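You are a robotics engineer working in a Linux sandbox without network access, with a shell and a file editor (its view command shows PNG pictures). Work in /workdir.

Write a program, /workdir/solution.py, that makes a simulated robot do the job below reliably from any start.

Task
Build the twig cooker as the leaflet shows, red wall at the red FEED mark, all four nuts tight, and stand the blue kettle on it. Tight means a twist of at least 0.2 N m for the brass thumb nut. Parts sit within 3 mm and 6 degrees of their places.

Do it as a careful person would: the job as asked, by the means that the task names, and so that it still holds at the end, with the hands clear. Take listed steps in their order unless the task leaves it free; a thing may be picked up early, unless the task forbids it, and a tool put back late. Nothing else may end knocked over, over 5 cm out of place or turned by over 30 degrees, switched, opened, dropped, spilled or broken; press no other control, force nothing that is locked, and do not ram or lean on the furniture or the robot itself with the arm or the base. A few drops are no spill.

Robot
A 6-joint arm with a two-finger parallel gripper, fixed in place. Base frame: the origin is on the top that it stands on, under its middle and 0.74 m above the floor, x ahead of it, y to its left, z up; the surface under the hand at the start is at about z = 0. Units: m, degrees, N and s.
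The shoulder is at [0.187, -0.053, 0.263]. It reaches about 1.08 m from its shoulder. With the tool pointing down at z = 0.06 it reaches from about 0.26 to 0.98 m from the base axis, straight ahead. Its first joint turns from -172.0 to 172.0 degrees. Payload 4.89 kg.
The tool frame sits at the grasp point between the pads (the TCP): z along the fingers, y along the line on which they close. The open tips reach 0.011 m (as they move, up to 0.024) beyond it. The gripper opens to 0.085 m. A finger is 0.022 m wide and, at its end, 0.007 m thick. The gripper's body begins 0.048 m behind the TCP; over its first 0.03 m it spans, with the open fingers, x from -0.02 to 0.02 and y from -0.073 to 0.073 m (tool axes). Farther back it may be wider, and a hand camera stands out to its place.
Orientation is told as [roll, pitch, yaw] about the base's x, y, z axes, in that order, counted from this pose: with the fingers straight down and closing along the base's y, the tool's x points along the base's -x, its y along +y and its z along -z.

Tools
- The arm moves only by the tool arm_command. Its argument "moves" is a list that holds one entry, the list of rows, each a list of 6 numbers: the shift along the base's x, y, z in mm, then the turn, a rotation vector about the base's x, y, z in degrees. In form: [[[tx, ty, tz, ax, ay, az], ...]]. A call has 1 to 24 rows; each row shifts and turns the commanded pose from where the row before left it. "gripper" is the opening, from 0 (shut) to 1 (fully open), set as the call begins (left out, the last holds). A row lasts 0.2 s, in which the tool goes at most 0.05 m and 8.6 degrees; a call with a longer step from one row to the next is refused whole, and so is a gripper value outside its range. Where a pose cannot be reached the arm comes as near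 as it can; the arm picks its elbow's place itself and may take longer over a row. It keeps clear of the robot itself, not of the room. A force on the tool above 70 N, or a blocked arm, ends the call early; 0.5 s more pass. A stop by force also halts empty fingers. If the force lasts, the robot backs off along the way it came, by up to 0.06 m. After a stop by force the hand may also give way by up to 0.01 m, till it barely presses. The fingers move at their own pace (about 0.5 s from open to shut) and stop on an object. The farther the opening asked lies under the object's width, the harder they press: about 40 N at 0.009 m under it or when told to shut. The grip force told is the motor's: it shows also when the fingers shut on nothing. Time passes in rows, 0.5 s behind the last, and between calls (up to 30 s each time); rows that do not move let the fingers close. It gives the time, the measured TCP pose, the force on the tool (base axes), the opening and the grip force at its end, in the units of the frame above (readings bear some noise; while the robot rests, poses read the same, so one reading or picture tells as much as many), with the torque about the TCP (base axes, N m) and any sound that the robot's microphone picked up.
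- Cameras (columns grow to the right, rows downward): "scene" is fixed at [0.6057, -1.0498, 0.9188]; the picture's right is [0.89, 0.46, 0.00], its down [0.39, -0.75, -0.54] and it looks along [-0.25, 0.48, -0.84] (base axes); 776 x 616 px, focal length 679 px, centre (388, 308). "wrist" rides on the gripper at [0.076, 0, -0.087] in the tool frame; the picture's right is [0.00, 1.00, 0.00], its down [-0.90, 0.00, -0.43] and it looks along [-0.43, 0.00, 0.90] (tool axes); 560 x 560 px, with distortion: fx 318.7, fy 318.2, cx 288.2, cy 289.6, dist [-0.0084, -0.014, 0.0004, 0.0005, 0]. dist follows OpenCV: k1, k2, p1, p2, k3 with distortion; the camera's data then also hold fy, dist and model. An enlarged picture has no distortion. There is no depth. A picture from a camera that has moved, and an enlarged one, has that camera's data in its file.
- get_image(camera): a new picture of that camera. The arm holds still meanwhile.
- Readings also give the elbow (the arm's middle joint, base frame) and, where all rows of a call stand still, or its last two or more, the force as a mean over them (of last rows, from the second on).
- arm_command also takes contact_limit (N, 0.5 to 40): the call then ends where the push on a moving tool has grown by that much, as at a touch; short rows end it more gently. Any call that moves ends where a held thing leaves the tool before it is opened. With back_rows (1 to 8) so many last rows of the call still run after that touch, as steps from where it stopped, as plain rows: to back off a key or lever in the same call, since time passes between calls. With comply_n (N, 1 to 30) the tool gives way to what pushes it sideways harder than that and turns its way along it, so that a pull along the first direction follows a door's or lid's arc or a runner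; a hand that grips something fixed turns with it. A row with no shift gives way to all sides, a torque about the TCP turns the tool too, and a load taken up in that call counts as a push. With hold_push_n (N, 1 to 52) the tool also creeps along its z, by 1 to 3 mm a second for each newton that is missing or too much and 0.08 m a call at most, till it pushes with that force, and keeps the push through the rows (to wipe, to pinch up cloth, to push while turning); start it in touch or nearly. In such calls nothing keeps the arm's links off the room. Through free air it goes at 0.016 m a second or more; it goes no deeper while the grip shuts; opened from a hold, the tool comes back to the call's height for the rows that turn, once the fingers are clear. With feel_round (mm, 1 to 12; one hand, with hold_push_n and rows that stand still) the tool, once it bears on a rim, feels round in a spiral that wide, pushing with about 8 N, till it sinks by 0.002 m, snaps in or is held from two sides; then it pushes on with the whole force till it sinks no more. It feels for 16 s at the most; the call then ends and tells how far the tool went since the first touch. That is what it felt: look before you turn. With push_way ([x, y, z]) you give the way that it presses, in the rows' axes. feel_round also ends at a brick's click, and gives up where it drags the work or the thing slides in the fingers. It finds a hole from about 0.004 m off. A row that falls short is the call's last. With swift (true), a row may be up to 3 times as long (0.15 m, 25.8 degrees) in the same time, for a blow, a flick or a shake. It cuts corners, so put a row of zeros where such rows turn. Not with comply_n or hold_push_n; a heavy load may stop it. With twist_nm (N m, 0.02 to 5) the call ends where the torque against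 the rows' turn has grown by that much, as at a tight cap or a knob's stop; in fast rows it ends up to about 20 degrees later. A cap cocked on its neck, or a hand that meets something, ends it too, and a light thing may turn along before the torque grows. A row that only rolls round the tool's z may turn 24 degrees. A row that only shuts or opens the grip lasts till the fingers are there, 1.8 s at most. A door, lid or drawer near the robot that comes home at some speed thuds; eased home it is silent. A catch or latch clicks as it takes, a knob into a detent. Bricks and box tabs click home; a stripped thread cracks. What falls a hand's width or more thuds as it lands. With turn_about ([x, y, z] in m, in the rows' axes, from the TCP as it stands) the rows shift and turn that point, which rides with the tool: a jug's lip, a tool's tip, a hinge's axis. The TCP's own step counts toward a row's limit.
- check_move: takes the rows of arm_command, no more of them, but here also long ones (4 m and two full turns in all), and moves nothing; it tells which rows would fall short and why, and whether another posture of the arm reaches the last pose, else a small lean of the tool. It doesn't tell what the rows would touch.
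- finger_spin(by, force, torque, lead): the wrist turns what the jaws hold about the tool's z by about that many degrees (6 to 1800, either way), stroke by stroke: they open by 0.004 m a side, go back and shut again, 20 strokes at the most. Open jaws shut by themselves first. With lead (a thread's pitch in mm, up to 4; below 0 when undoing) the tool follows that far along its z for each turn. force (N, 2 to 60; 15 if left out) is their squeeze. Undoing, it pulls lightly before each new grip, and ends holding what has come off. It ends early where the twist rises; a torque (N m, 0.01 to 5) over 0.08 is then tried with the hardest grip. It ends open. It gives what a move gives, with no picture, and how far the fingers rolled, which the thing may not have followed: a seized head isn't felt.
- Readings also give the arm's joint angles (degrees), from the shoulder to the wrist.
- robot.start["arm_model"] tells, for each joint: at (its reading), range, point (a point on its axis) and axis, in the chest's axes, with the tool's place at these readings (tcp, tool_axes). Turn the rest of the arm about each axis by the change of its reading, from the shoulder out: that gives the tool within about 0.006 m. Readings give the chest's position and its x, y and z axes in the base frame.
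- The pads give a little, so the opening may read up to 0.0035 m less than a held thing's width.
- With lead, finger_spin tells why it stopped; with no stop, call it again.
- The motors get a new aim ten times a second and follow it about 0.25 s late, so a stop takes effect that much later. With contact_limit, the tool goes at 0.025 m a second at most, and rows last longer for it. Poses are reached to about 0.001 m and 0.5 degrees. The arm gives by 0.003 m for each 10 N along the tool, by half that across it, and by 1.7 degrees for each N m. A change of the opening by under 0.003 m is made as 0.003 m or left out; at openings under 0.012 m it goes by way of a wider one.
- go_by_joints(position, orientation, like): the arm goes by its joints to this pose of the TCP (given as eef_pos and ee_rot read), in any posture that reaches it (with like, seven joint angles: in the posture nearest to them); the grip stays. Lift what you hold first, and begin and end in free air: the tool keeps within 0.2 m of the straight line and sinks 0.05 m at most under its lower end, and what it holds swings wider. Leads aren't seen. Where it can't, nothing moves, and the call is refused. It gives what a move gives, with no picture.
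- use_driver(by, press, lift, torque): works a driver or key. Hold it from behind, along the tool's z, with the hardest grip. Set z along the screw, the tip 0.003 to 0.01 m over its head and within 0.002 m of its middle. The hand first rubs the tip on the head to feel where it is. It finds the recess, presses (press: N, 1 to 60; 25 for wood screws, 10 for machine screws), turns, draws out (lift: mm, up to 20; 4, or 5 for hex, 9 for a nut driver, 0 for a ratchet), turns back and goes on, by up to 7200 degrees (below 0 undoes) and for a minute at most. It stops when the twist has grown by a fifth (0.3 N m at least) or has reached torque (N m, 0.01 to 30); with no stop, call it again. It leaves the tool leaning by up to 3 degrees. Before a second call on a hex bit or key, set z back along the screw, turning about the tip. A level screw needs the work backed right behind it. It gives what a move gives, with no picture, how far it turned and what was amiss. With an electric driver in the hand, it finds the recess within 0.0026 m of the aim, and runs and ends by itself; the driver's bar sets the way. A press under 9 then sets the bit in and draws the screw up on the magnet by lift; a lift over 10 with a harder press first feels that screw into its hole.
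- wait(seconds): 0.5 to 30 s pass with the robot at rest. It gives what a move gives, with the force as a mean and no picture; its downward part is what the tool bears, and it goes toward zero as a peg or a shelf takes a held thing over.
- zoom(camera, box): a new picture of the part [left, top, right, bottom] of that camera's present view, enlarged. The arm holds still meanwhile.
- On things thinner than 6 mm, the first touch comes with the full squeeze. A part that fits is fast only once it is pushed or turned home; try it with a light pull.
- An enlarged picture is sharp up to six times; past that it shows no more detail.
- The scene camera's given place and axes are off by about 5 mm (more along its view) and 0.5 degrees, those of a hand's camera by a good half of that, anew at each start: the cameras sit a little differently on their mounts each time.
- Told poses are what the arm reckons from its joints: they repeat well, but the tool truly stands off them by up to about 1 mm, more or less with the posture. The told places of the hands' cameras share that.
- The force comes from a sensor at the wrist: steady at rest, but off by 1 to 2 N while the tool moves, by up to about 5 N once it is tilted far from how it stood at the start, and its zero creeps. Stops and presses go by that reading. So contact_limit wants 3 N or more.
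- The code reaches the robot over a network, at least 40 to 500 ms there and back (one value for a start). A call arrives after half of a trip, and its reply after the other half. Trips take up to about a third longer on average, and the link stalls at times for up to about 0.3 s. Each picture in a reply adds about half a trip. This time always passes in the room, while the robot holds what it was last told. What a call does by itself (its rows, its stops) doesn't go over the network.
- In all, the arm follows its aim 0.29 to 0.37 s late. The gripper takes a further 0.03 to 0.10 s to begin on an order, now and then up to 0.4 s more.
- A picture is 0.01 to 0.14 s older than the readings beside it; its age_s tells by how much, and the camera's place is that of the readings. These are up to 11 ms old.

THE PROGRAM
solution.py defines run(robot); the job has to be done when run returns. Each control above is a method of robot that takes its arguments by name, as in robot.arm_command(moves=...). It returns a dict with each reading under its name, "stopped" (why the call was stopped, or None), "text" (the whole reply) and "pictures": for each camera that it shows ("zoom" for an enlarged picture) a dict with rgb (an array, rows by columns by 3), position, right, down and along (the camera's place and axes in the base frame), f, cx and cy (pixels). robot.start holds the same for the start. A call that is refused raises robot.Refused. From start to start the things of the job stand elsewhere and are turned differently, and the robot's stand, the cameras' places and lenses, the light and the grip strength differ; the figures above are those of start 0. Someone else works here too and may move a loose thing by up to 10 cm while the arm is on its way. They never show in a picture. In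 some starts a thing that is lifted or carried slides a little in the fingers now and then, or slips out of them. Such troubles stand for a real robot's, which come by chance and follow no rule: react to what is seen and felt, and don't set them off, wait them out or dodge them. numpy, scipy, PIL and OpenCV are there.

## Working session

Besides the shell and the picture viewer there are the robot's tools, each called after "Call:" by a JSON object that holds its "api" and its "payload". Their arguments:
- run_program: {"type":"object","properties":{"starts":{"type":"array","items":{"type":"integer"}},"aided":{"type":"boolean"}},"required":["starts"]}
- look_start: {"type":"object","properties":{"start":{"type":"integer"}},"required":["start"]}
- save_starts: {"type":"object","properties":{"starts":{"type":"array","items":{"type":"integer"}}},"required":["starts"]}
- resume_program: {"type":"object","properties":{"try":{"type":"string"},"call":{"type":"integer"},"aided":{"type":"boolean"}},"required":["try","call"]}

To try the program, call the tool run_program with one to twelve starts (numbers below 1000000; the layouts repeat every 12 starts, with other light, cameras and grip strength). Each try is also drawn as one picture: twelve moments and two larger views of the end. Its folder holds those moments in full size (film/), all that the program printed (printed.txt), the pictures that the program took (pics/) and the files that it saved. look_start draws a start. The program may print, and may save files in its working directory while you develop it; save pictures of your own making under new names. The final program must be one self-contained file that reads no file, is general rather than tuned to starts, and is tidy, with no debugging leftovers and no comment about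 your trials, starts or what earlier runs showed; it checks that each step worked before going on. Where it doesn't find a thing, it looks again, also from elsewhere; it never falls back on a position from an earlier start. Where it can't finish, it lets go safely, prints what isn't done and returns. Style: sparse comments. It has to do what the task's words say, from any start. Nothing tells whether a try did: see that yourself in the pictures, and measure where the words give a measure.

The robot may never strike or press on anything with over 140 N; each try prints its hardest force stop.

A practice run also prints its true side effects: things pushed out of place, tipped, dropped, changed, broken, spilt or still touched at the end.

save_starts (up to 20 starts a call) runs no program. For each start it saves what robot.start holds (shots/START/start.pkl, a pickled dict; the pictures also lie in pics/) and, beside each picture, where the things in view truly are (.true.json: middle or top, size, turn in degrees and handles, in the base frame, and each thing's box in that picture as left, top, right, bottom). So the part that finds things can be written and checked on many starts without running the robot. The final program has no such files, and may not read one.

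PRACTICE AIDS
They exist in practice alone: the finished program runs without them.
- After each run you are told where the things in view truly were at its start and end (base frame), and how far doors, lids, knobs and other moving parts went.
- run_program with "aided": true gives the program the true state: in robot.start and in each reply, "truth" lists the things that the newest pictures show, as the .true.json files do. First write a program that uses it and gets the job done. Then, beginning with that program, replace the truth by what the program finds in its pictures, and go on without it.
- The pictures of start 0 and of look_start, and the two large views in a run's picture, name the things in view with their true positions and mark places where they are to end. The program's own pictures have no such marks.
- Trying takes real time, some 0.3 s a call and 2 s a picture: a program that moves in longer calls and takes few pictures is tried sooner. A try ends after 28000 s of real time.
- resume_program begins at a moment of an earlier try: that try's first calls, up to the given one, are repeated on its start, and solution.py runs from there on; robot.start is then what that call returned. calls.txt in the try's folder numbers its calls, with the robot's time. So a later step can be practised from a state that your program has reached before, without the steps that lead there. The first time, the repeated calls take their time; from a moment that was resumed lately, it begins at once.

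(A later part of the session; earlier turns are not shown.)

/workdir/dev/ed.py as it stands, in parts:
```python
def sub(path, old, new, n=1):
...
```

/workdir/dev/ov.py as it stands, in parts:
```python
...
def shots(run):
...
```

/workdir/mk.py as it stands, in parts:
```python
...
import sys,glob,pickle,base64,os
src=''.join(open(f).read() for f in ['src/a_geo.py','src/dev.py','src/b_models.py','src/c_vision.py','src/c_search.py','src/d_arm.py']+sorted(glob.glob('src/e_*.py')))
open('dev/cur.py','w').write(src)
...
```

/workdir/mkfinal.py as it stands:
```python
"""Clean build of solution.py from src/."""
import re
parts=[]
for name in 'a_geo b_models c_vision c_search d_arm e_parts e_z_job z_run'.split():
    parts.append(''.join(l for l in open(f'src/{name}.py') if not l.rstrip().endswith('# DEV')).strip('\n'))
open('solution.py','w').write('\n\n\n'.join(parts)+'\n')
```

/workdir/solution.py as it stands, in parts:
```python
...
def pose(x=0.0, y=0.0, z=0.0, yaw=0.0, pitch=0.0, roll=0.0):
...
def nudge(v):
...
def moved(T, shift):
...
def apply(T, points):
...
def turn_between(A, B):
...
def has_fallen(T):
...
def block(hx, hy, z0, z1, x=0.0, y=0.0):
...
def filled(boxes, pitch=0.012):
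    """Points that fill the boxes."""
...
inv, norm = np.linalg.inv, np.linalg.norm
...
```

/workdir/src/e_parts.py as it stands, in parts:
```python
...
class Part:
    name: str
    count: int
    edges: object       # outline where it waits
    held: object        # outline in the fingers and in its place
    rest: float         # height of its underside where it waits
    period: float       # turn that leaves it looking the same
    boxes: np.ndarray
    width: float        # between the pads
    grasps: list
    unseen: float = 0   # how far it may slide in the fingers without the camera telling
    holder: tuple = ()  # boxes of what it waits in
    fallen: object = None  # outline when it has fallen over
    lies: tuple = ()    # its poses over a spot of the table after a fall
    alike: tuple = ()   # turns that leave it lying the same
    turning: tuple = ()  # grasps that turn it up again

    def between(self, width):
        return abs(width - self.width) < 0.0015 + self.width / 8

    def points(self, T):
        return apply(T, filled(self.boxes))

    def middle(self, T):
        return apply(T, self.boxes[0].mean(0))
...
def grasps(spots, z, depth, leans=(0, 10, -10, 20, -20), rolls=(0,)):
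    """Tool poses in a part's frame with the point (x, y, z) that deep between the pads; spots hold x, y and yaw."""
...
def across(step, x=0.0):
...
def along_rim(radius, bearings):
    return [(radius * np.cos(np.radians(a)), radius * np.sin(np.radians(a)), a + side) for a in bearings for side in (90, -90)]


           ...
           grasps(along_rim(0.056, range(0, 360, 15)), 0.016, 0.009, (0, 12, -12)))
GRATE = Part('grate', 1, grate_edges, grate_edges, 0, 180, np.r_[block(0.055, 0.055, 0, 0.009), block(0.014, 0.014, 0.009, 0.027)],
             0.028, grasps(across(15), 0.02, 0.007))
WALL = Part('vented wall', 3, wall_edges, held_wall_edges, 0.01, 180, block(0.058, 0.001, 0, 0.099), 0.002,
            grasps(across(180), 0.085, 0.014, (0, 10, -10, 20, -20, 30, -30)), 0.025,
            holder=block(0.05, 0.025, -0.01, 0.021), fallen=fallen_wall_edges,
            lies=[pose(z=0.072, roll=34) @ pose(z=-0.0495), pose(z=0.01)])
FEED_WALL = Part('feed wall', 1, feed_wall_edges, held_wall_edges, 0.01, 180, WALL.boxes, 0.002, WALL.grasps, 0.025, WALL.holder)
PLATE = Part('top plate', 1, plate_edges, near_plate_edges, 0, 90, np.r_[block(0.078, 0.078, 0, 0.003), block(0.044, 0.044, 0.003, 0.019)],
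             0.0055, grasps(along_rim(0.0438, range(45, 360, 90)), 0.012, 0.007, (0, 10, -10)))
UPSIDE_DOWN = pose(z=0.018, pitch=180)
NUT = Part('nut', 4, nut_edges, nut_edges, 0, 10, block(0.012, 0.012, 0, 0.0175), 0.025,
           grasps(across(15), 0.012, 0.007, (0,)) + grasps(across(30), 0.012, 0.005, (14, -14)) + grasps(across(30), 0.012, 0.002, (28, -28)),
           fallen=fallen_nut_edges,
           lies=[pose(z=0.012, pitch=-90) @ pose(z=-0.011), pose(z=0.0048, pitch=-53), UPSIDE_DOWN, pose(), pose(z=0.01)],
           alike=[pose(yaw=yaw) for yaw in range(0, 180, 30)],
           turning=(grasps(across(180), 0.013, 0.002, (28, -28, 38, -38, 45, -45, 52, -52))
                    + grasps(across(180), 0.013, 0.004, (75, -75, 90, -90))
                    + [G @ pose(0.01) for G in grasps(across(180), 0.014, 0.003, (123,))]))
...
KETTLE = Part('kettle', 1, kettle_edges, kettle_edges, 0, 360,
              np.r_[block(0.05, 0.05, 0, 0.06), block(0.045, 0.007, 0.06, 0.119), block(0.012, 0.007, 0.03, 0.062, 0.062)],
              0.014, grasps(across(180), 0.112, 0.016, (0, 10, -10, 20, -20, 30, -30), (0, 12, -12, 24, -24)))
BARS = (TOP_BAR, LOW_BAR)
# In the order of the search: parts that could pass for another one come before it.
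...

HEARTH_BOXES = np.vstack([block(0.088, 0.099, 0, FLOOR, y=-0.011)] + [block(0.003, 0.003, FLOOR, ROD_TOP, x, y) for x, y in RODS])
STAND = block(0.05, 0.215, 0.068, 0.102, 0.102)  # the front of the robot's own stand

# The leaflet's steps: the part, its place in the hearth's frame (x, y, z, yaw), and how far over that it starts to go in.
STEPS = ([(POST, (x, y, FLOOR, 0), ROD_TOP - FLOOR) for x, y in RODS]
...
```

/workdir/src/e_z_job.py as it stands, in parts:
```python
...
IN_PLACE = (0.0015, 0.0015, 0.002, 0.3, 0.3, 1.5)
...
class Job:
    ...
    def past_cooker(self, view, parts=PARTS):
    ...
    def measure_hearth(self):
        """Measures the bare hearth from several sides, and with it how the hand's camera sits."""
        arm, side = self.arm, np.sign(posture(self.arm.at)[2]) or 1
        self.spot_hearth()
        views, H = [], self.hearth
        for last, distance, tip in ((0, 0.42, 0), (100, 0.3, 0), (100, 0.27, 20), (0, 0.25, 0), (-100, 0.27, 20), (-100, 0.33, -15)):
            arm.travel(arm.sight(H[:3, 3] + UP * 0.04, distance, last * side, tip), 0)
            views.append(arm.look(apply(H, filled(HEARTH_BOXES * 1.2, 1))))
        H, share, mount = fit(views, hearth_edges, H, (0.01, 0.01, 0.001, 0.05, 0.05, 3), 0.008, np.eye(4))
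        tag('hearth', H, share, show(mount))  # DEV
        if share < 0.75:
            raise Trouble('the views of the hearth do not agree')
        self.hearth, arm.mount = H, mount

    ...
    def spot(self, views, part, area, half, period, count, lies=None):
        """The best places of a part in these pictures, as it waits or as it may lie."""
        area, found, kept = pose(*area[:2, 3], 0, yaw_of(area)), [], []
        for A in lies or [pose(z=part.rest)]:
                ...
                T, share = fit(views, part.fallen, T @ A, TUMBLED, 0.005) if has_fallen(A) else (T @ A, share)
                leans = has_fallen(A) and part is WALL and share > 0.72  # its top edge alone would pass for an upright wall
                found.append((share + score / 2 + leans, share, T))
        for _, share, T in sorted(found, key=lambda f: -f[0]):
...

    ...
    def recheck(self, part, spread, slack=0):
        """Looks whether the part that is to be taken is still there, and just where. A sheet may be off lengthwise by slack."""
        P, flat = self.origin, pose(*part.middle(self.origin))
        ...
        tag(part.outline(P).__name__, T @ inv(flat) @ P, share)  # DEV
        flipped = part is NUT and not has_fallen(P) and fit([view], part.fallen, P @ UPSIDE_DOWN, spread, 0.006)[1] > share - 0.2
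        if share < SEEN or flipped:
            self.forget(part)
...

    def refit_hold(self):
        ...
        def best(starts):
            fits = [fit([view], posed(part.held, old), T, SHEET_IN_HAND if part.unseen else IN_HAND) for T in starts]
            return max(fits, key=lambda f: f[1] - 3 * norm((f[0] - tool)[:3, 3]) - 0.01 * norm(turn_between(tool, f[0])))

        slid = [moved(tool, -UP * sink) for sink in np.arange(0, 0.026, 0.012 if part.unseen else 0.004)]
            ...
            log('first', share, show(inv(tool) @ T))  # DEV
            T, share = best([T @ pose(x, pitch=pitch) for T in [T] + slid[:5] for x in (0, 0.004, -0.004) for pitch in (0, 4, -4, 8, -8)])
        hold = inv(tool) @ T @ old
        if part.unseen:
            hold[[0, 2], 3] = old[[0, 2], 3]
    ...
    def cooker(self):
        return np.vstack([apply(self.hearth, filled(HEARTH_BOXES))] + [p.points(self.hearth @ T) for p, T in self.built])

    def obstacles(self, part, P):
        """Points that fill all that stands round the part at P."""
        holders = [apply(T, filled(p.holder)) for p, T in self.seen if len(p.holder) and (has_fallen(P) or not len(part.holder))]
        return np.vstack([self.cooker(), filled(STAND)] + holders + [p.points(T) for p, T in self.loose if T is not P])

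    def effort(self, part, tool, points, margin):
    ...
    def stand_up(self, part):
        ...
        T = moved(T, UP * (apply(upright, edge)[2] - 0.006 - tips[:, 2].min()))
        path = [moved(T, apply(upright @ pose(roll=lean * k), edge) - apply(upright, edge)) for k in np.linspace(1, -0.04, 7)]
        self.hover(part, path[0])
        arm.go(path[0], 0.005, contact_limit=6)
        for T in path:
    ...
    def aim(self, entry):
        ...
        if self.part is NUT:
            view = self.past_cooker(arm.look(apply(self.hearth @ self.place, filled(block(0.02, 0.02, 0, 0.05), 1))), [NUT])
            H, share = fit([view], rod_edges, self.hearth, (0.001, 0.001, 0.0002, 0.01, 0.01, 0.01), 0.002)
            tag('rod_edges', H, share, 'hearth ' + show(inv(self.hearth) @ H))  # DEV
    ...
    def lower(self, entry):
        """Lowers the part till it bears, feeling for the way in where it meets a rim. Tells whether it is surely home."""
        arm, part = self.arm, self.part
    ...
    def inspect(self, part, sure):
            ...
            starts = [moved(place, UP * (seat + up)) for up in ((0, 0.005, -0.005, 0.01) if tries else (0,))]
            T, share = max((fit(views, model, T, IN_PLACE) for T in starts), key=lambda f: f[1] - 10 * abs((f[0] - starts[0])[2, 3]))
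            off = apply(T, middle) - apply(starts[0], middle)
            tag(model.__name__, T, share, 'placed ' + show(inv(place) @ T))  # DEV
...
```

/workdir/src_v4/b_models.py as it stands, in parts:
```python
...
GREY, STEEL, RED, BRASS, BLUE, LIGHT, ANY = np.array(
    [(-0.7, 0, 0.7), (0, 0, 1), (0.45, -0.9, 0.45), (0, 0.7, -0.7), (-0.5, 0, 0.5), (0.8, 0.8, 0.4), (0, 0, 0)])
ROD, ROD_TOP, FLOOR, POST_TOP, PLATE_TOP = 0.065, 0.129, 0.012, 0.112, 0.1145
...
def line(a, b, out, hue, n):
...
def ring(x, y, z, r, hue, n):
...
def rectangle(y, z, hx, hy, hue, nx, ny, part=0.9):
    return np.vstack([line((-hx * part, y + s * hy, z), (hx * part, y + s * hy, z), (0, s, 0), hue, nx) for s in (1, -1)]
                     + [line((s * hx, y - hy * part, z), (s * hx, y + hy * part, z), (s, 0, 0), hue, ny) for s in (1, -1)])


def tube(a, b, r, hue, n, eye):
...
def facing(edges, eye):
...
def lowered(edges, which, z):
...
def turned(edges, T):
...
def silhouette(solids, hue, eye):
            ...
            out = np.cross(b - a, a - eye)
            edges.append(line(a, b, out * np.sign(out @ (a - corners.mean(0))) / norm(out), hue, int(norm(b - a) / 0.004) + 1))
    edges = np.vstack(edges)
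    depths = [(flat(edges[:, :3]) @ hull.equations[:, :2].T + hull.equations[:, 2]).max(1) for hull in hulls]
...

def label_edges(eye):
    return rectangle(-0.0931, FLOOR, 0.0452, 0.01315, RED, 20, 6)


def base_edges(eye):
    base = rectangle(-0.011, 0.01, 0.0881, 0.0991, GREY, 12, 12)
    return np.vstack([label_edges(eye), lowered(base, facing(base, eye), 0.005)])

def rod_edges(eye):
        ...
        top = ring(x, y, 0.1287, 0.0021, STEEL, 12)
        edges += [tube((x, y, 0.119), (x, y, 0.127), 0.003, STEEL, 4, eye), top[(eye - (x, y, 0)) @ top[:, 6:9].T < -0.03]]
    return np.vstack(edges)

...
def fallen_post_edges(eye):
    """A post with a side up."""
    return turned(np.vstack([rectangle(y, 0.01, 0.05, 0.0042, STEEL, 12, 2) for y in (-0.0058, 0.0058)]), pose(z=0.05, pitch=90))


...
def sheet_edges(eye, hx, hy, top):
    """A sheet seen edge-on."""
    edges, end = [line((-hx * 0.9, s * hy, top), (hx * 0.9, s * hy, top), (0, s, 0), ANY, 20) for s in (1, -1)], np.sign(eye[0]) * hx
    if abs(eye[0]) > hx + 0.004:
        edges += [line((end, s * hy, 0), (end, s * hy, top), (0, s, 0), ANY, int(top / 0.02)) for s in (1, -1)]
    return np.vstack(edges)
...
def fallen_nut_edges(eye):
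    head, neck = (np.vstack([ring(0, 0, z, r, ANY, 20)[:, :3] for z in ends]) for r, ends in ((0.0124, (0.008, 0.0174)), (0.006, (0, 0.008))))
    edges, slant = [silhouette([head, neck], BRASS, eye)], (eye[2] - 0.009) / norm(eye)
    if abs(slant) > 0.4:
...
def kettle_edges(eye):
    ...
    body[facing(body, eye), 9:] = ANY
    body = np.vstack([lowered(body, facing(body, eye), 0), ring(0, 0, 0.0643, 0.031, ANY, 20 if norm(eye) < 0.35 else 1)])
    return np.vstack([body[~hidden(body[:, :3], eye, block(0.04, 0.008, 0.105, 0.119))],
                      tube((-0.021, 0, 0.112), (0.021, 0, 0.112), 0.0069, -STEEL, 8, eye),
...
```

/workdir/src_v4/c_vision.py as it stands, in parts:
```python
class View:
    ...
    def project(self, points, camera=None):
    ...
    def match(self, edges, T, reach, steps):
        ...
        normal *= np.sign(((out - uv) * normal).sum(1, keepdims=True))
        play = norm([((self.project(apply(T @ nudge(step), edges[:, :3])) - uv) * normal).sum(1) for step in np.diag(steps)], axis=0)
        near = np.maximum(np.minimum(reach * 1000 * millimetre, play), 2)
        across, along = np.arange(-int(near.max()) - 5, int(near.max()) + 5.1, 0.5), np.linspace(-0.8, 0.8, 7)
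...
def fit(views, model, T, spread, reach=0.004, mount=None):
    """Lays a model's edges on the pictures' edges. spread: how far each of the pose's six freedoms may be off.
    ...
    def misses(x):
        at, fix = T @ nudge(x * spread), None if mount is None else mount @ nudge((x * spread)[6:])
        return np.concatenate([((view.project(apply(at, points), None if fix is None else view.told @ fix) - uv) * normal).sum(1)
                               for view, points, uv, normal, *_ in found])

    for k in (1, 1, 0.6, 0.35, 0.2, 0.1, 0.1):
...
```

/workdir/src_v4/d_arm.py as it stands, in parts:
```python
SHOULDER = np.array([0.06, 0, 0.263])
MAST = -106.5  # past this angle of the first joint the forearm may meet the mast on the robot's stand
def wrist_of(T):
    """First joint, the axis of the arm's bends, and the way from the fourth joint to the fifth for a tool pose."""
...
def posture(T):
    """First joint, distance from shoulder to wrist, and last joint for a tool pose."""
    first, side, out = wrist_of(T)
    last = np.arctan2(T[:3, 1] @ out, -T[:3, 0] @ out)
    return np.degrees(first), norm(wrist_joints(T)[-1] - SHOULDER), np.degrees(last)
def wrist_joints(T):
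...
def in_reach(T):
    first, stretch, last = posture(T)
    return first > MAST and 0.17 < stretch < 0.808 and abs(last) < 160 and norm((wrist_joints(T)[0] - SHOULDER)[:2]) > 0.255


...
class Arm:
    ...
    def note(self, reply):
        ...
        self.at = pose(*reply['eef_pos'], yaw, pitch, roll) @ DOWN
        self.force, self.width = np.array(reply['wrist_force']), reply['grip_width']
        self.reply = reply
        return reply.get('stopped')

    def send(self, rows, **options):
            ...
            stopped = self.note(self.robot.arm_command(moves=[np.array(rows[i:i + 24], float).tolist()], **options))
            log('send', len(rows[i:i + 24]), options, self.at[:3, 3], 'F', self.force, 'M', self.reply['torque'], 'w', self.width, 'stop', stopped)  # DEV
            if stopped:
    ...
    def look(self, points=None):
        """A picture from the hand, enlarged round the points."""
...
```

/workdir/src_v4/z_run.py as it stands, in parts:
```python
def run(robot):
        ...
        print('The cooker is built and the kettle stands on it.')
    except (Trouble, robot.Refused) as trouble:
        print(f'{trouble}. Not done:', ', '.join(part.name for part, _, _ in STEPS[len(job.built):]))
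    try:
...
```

```bash
cd /workdir && cp solution.py /tmp/before.py && python - <<'E'
import sys; sys.path.insert(0,'dev')
from ed import *
B='b_models.py'
sub(B,"""    return np.vstack([line((-hx * part, y + s * hy, z), (hx * part, y + s * hy, z), (0, s, 0), hue, nx) for s in (1, -1)]
                     + [line((s * hx, y - hy * part, z), (s * hx, y + hy * part, z), (s, 0, 0), hue, ny) for s in (1, -1)])
""","""    sides = [line((-hx * part, y + s * hy, z), (hx * part, y + s * hy, z), (0, s, 0), hue, nx) for s in (1, -1)]
    ends = [line((s * hx, y - hy * part, z), (s * hx, y + hy * part, z), (s, 0, 0), hue, ny) for s in (1, -1)]
    return np.vstack(sides + ends)
""")
sub(B,"""            edges.append(line(a, b, out * np.sign(out @ (a - corners.mean(0))) / norm(out), hue, int(norm(b - a) / 0.004) + 1))
""","""            out *= np.sign(out @ (a - corners.mean(0))) / norm(out)
            edges.append(line(a, b, out, hue, int(norm(b - a) / 0.004) + 1))
""")
sub(B,"""        edges += [tube((x, y, 0.119), (x, y, 0.127), 0.003, STEEL, 4, eye), top[(eye - (x, y, 0)) @ top[:, 6:9].T < -0.03]]
""","""        far = (eye - (x, y, 0)) @ top[:, 6:9].T < -0.03
        edges += [tube((x, y, 0.119), (x, y, 0.127), 0.003, STEEL, 4, eye), top[far]]
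""")
sub(B,"""    return turned(np.vstack([rectangle(y, 0.01, 0.05, 0.0042, STEEL, 12, 2) for y in (-0.0058, 0.0058)]), pose(z=0.05, pitch=90))
""","""    strips = [rectangle(y, 0.01, 0.05, 0.0042, STEEL, 12, 2) for y in (-0.0058, 0.0058)]
    return turned(np.vstack(strips), pose(z=0.05, pitch=90))
""")
sub(B,"""    edges, end = [line((-hx * 0.9, s * hy, top), (hx * 0.9, s * hy, top), (0, s, 0), ANY, 20) for s in (1, -1)], np.sign(eye[0]) * hx
    if abs(eye[0]) > hx + 0.004:
""","""    edges = [line((-hx * 0.9, s * hy, top), (hx * 0.9, s * hy, top), (0, s, 0), ANY, 20) for s in (1, -1)]
    if abs(eye[0]) > hx + 0.004:
        end = np.sign(eye[0]) * hx
""")
sub(B,"""    head, neck = (np.vstack([ring(0, 0, z, r, ANY, 20)[:, :3] for z in ends]) for r, ends in ((0.0124, (0.008, 0.0174)), (0.006, (0, 0.008))))
""","""    head = np.vstack([ring(0, 0, z, 0.0124, ANY, 20)[:, :3] for z in (0.008, 0.0174)])
    neck = np.vstack([ring(0, 0, z, 0.006, ANY, 20)[:, :3] for z in (0, 0.008)])
""")
sub(B,"""    body = np.vstack([lowered(body, facing(body, eye), 0), ring(0, 0, 0.0643, 0.031, ANY, 20 if norm(eye) < 0.35 else 1)])
""","""    lid = ring(0, 0, 0.0643, 0.031, ANY, 20 if norm(eye) < 0.35 else 1)
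    body = np.vstack([lowered(body, facing(body, eye), 0), lid])
""")
sub(B,"""def label_edges(eye):
    return rectangle(-0.0931, FLOOR, 0.0452, 0.01315, RED, 20, 6)


def base_edges(eye):
""","""def base_edges(eye):
    label = rectangle(-0.0931, FLOOR, 0.0452, 0.01315, RED, 20, 6)
""")
sub(B,"np.vstack([label_edges(eye), lowered(","np.vstack([label, lowered(")
V='c_vision.py'
sub(V,"""        play = norm([((self.project(apply(T @ nudge(step), edges[:, :3])) - uv) * normal).sum(1) for step in np.diag(steps)], axis=0)
""","""        stepped = np.array([self.project(apply(T @ nudge(step), edges[:, :3])) for step in np.diag(steps)])
        play = norm(((stepped - uv) * normal).sum(2), axis=0)
""")
sub(V,"""        return np.concatenate([((view.project(apply(at, points), None if fix is None else view.told @ fix) - uv) * normal).sum(1)
                               for view, points, uv, normal, *_ in found])
""","""        gaps = [(view.project(apply(at, points), None if fix is None else view.told @ fix) - uv) * normal
                for view, points, uv, normal, *_ in found]
        return np.vstack(gaps).sum(1)
""")
A='d_arm.py'
sub(A,"""    return first > MAST and 0.17 < stretch < 0.808 and abs(last) < 160 and norm((wrist_joints(T)[0] - SHOULDER)[:2]) > 0.255
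""","""    radius = norm((wrist_joints(T)[0] - SHOULDER)[:2])
    return first > MAST and 0.17 < stretch < 0.808 and abs(last) < 160 and radius > 0.255
""")
sub(A,"    first, side, out = wrist_of(T)\n    last","    first, _, out = wrist_of(T)\n    last")
sub(A,"""        self.force, self.width = np.array(reply['wrist_force']), reply['grip_width']
        self.reply = reply
""","""        self.reply, self.width = reply, reply['grip_width']
""")
sub(A,"'F', self.force,","'F', np.array(self.reply['wrist_force']),")
P='e_parts.py'
sub(P,"""    edges: object       # outline where it waits
    held: object        # outline in the fingers and in its place
    rest: float         # height of its underside where it waits
    period: float       # turn that leaves it looking the same
    boxes: np.ndarray
    width: float        # between the pads
    grasps: list
    unseen: float = 0   # how far it may slide in the fingers without the camera telling
    holder: tuple = ()  # boxes of what it waits in
    fallen: object = None  # outline when it has fallen over
    lies: tuple = ()    # its poses over a spot of the table after a fall
    alike: tuple = ()   # turns that leave it lying the same
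    turning: tuple = ()  # grasps that turn it up again
""","""    edges: object          # outline where it waits
    held: object           # outline in the fingers and in its place
    rest: float            # height of its underside where it waits
    period: float          # turn that leaves it looking the same
    boxes: np.ndarray
    width: float           # between the pads
    grasps: list
    unseen: float = 0      # how far it may slide in the fingers without the camera telling
    holder: tuple = ()     # boxes of what it waits in
    fallen: object = None  # outline when it has fallen over
    lies: tuple = ()       # its poses over a spot of the table after a fall
    alike: tuple = ()      # turns that leave it lying the same
    turning: tuple = ()    # grasps that turn it up again
""")
sub(P,"""    return [(radius * np.cos(np.radians(a)), radius * np.sin(np.radians(a)), a + side) for a in bearings for side in (90, -90)]
""","""    return [(*pose(yaw=a)[:2, 0] * radius, a + side) for a in bearings for side in (90, -90)]
""")
sub(P,"""grate_edges, 0, 180, np.r_[block(0.055, 0.055, 0, 0.009), block(0.014, 0.014, 0.009, 0.027)],
             0.028, grasps(""","""grate_edges, 0, 180,
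             np.r_[block(0.055, 0.055, 0, 0.009), block(0.014, 0.014, 0.009, 0.027)], 0.028,
             grasps(""")
sub(P,"WALL.boxes, 0.002, WALL.grasps, 0.025, WALL.holder)","WALL.boxes, 0.002,\n                 WALL.grasps, 0.025, WALL.holder)")
sub(P,"""near_plate_edges, 0, 90, np.r_[block(0.078, 0.078, 0, 0.003), block(0.044, 0.044, 0.003, 0.019)],
             0.0055, grasps(""","""near_plate_edges, 0, 90,
             np.r_[block(0.078, 0.078, 0, 0.003), block(0.044, 0.044, 0.003, 0.019)], 0.0055,
             grasps(""")
sub(P,"""(14, -14)) + grasps(across(30), 0.012, 0.002, (28, -28)),
           fallen=fallen_nut_edges,
           lies=[pose(z=0.012, pitch=-90) @ pose(z=-0.011), pose(z=0.0048, pitch=-53), UPSIDE_DOWN, pose(), pose(z=0.01)],
""","""(14, -14))
           + grasps(across(30), 0.012, 0.002, (28, -28)),
           fallen=fallen_nut_edges,
           lies=[pose(z=0.012, pitch=-90) @ pose(z=-0.011), pose(z=0.0048, pitch=-53), UPSIDE_DOWN,
                 pose(), pose(z=0.01)],
""")
sub(P,"""block(0.045, 0.007, 0.06, 0.119), block(0.012, 0.007, 0.03, 0.062, 0.062)],
              0.014, grasps(""","""block(0.045, 0.007, 0.06, 0.119),
                    block(0.012, 0.007, 0.03, 0.062, 0.062)], 0.014,
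              grasps(""")
sub(P,"y=-0.011)] + [block(","y=-0.011)]\n                         + [block(")
sub(P,"# The leaflet's steps: the part, its place in the hearth's frame (x, y, z, yaw), and how far over that it starts to go in.","# The leaflet's steps: the part, its place in the hearth's frame (x, y, z, yaw), and how deep it goes in.")
J='e_z_job.py'
sub(J,"""        for last, distance, tip in ((0, 0.42, 0), (100, 0.3, 0), (100, 0.27, 20), (0, 0.25, 0), (-100, 0.27, 20), (-100, 0.33, -15)):
""","""        sights = (0, 0.42, 0), (100, 0.3, 0), (100, 0.27, 20), (0, 0.25, 0), (-100, 0.27, 20), (-100, 0.33, -15)
        for last, distance, tip in sights:
""")
sub(J,"""                leans = has_fallen(A) and part is WALL and share > 0.72  # its top edge alone would pass for an upright wall
""","""                leans = has_fallen(A) and part is WALL and share > 0.72  # its top edge would pass for an upright wall
""")
sub(J,'''"""Looks whether the part that is to be taken is still there, and just where. A sheet may be off lengthwise by slack."""''','''"""Looks whether the part is still there, and just where. A sheet may be off lengthwise by slack."""''')
sub(J,"""        flipped = part is NUT and not has_fallen(P) and fit([view], part.fallen, P @ UPSIDE_DOWN, spread, 0.006)[1] > share - 0.2
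""","""        flipped = (part is NUT and not has_fallen(P)
                   and fit([view], part.fallen, P @ UPSIDE_DOWN, spread, 0.006)[1] > share - 0.2)
""")
sub(J,"""            return max(fits, key=lambda f: f[1] - 3 * norm((f[0] - tool)[:3, 3]) - 0.01 * norm(turn_between(tool, f[0])))
""","""            costs = [3 * norm((T - tool)[:3, 3]) + 0.01 * norm(turn_between(tool, T)) - share for T, share in fits]
            return fits[np.argmin(costs)]
""")
sub(J,"""for T in [T] + slid[:5] for x in (0, 0.004, -0.004) for pitch in (0, 4, -4, 8, -8)])
""","""for T in [T] + slid[:5]
                             for x in (0, 0.004, -0.004) for pitch in (0, 4, -4, 8, -8)])
""")
sub(J,"""        return np.vstack([apply(self.hearth, filled(HEARTH_BOXES))] + [p.points(self.hearth @ T) for p, T in self.built])
""","""        return apply(self.hearth, np.vstack([filled(HEARTH_BOXES)] + [p.points(T) for p, T in self.built]))
""")
sub(J,"""        holders = [apply(T, filled(p.holder)) for p, T in self.seen if len(p.holder) and (has_fallen(P) or not len(part.holder))]
        return np.vstack([self.cooker(), filled(STAND)] + holders + [p.points(T) for p, T in self.loose if T is not P])
""","""        things = [p.points(T) for p, T in self.loose if T is not P]
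        if has_fallen(P) or not len(part.holder):
            things += [apply(T, filled(p.holder)) for p, T in self.seen if len(p.holder)]
        return np.vstack([self.cooker(), filled(STAND), *things])
""")
sub(J,"""        path = [moved(T, apply(upright @ pose(roll=lean * k), edge) - apply(upright, edge)) for k in np.linspace(1, -0.04, 7)]
""","""        path = [moved(T, apply(upright @ pose(roll=lean * k), edge) - apply(upright, edge))
                for k in np.linspace(1, -0.04, 7)]
""")
sub(J,"""            view = self.past_cooker(arm.look(apply(self.hearth @ self.place, filled(block(0.02, 0.02, 0, 0.05), 1))), [NUT])
""","""            rod = apply(self.hearth @ self.place, filled(block(0.02, 0.02, 0, 0.05), 1))
            view = self.past_cooker(arm.look(rod), [NUT])
""")
sub(J,'''"""Lowers the part till it bears, feeling for the way in where it meets a rim. Tells whether it is surely home."""''','''"""Lowers the part till it bears, feeling for the way in at a rim. Tells whether it is surely home."""''')
sub(J,"""            T, share = max((fit(views, model, T, IN_PLACE) for T in starts), key=lambda f: f[1] - 10 * abs((f[0] - starts[0])[2, 3]))
""","""            fits = [fit(views, model, T, IN_PLACE) for T in starts]
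            T, share = max(fits, key=lambda f: f[1] - 10 * abs((f[0] - starts[0])[2, 3]))
""")
R='z_run.py'
sub(R,"    except (Trouble, robot.Refused) as trouble:\n        print(f'{trouble}. Not done","    except Exception as trouble:\n        print(f'{trouble}. Not done")
E
python mkfinal.py; python mk.py; awk 'length>120{print NR": "$0}' solution.py; python - <<'E'
# the tidied code must compute the same as before
import sys,pickle,numpy as np
sys.path.insert(0,'/workdir/dev'); from ov import *
A=lib('/tmp/before.py'); B=lib('/workdir/solution.py')
rng=np.random.default_rng(0)
for n in dir(B):
    if n.endswith('_edges') and n!='sheet_edges':
        for _ in range(10):
            e=rng.normal(0,.15,3)+(0,0,.3); assert np.allclose(getattr(A,n)(e),getattr(B,n)(e)),n
for p in A.PARTS:
    q=[q for q in B.PARTS if q.name==p.name][0]
    assert np.allclose(p.grasps,q.grasps) and np.allclose(p.boxes,q.boxes) and p.width==q.width and np.allclose(p.lies,q.lies) and np.allclose(p.turning,q.turning) and p.unseen==q.unseen,p.name
D=shots('024_start205'); k=0
for d in D[::9]:
    for m,T,_ in d['fits'][:1]:
        if hasattr(B,m):
            r=[S.fit([view(S,d)],getattr(S,m),T,S.ON_TABLE) for S in (A,B)]
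            assert np.allclose(r[0][0],r[1][0],atol=1e-6) and r[0][1]==r[1][1],m; k+=1
print('same',k)
E
```

```text
same 23
```

```bash
cd /workdir && rm -rf src_v5 && cp -r src src_v5 && cp solution.py dev/final_1.py && grep -nE "open\(|pickle|truth|DEV|log\(" solution.py; tail -18 solution.py
```

```text
            self.set_down(self.origin)
        arm.shift(UP * max(0, 0.38 - arm.at[2, 3]), 0.03)


def run(robot):
    job = Job(robot)
    try:
        job.arm.rise(0.38)
        job.persist(job.measure_hearth)
        for step in STEPS:
            job.persist(job.install, *step)
        print('The cooker is built and the kettle stands on it.')
    except Exception as trouble:
        print(f'{trouble}. Not done:', ', '.join(part.name for part, _, _ in STEPS[len(job.built):]))
    try:
        job.withdraw()
    except (Trouble, robot.Refused) as trouble:
        print(f'Could not withdraw: {trouble}')
```

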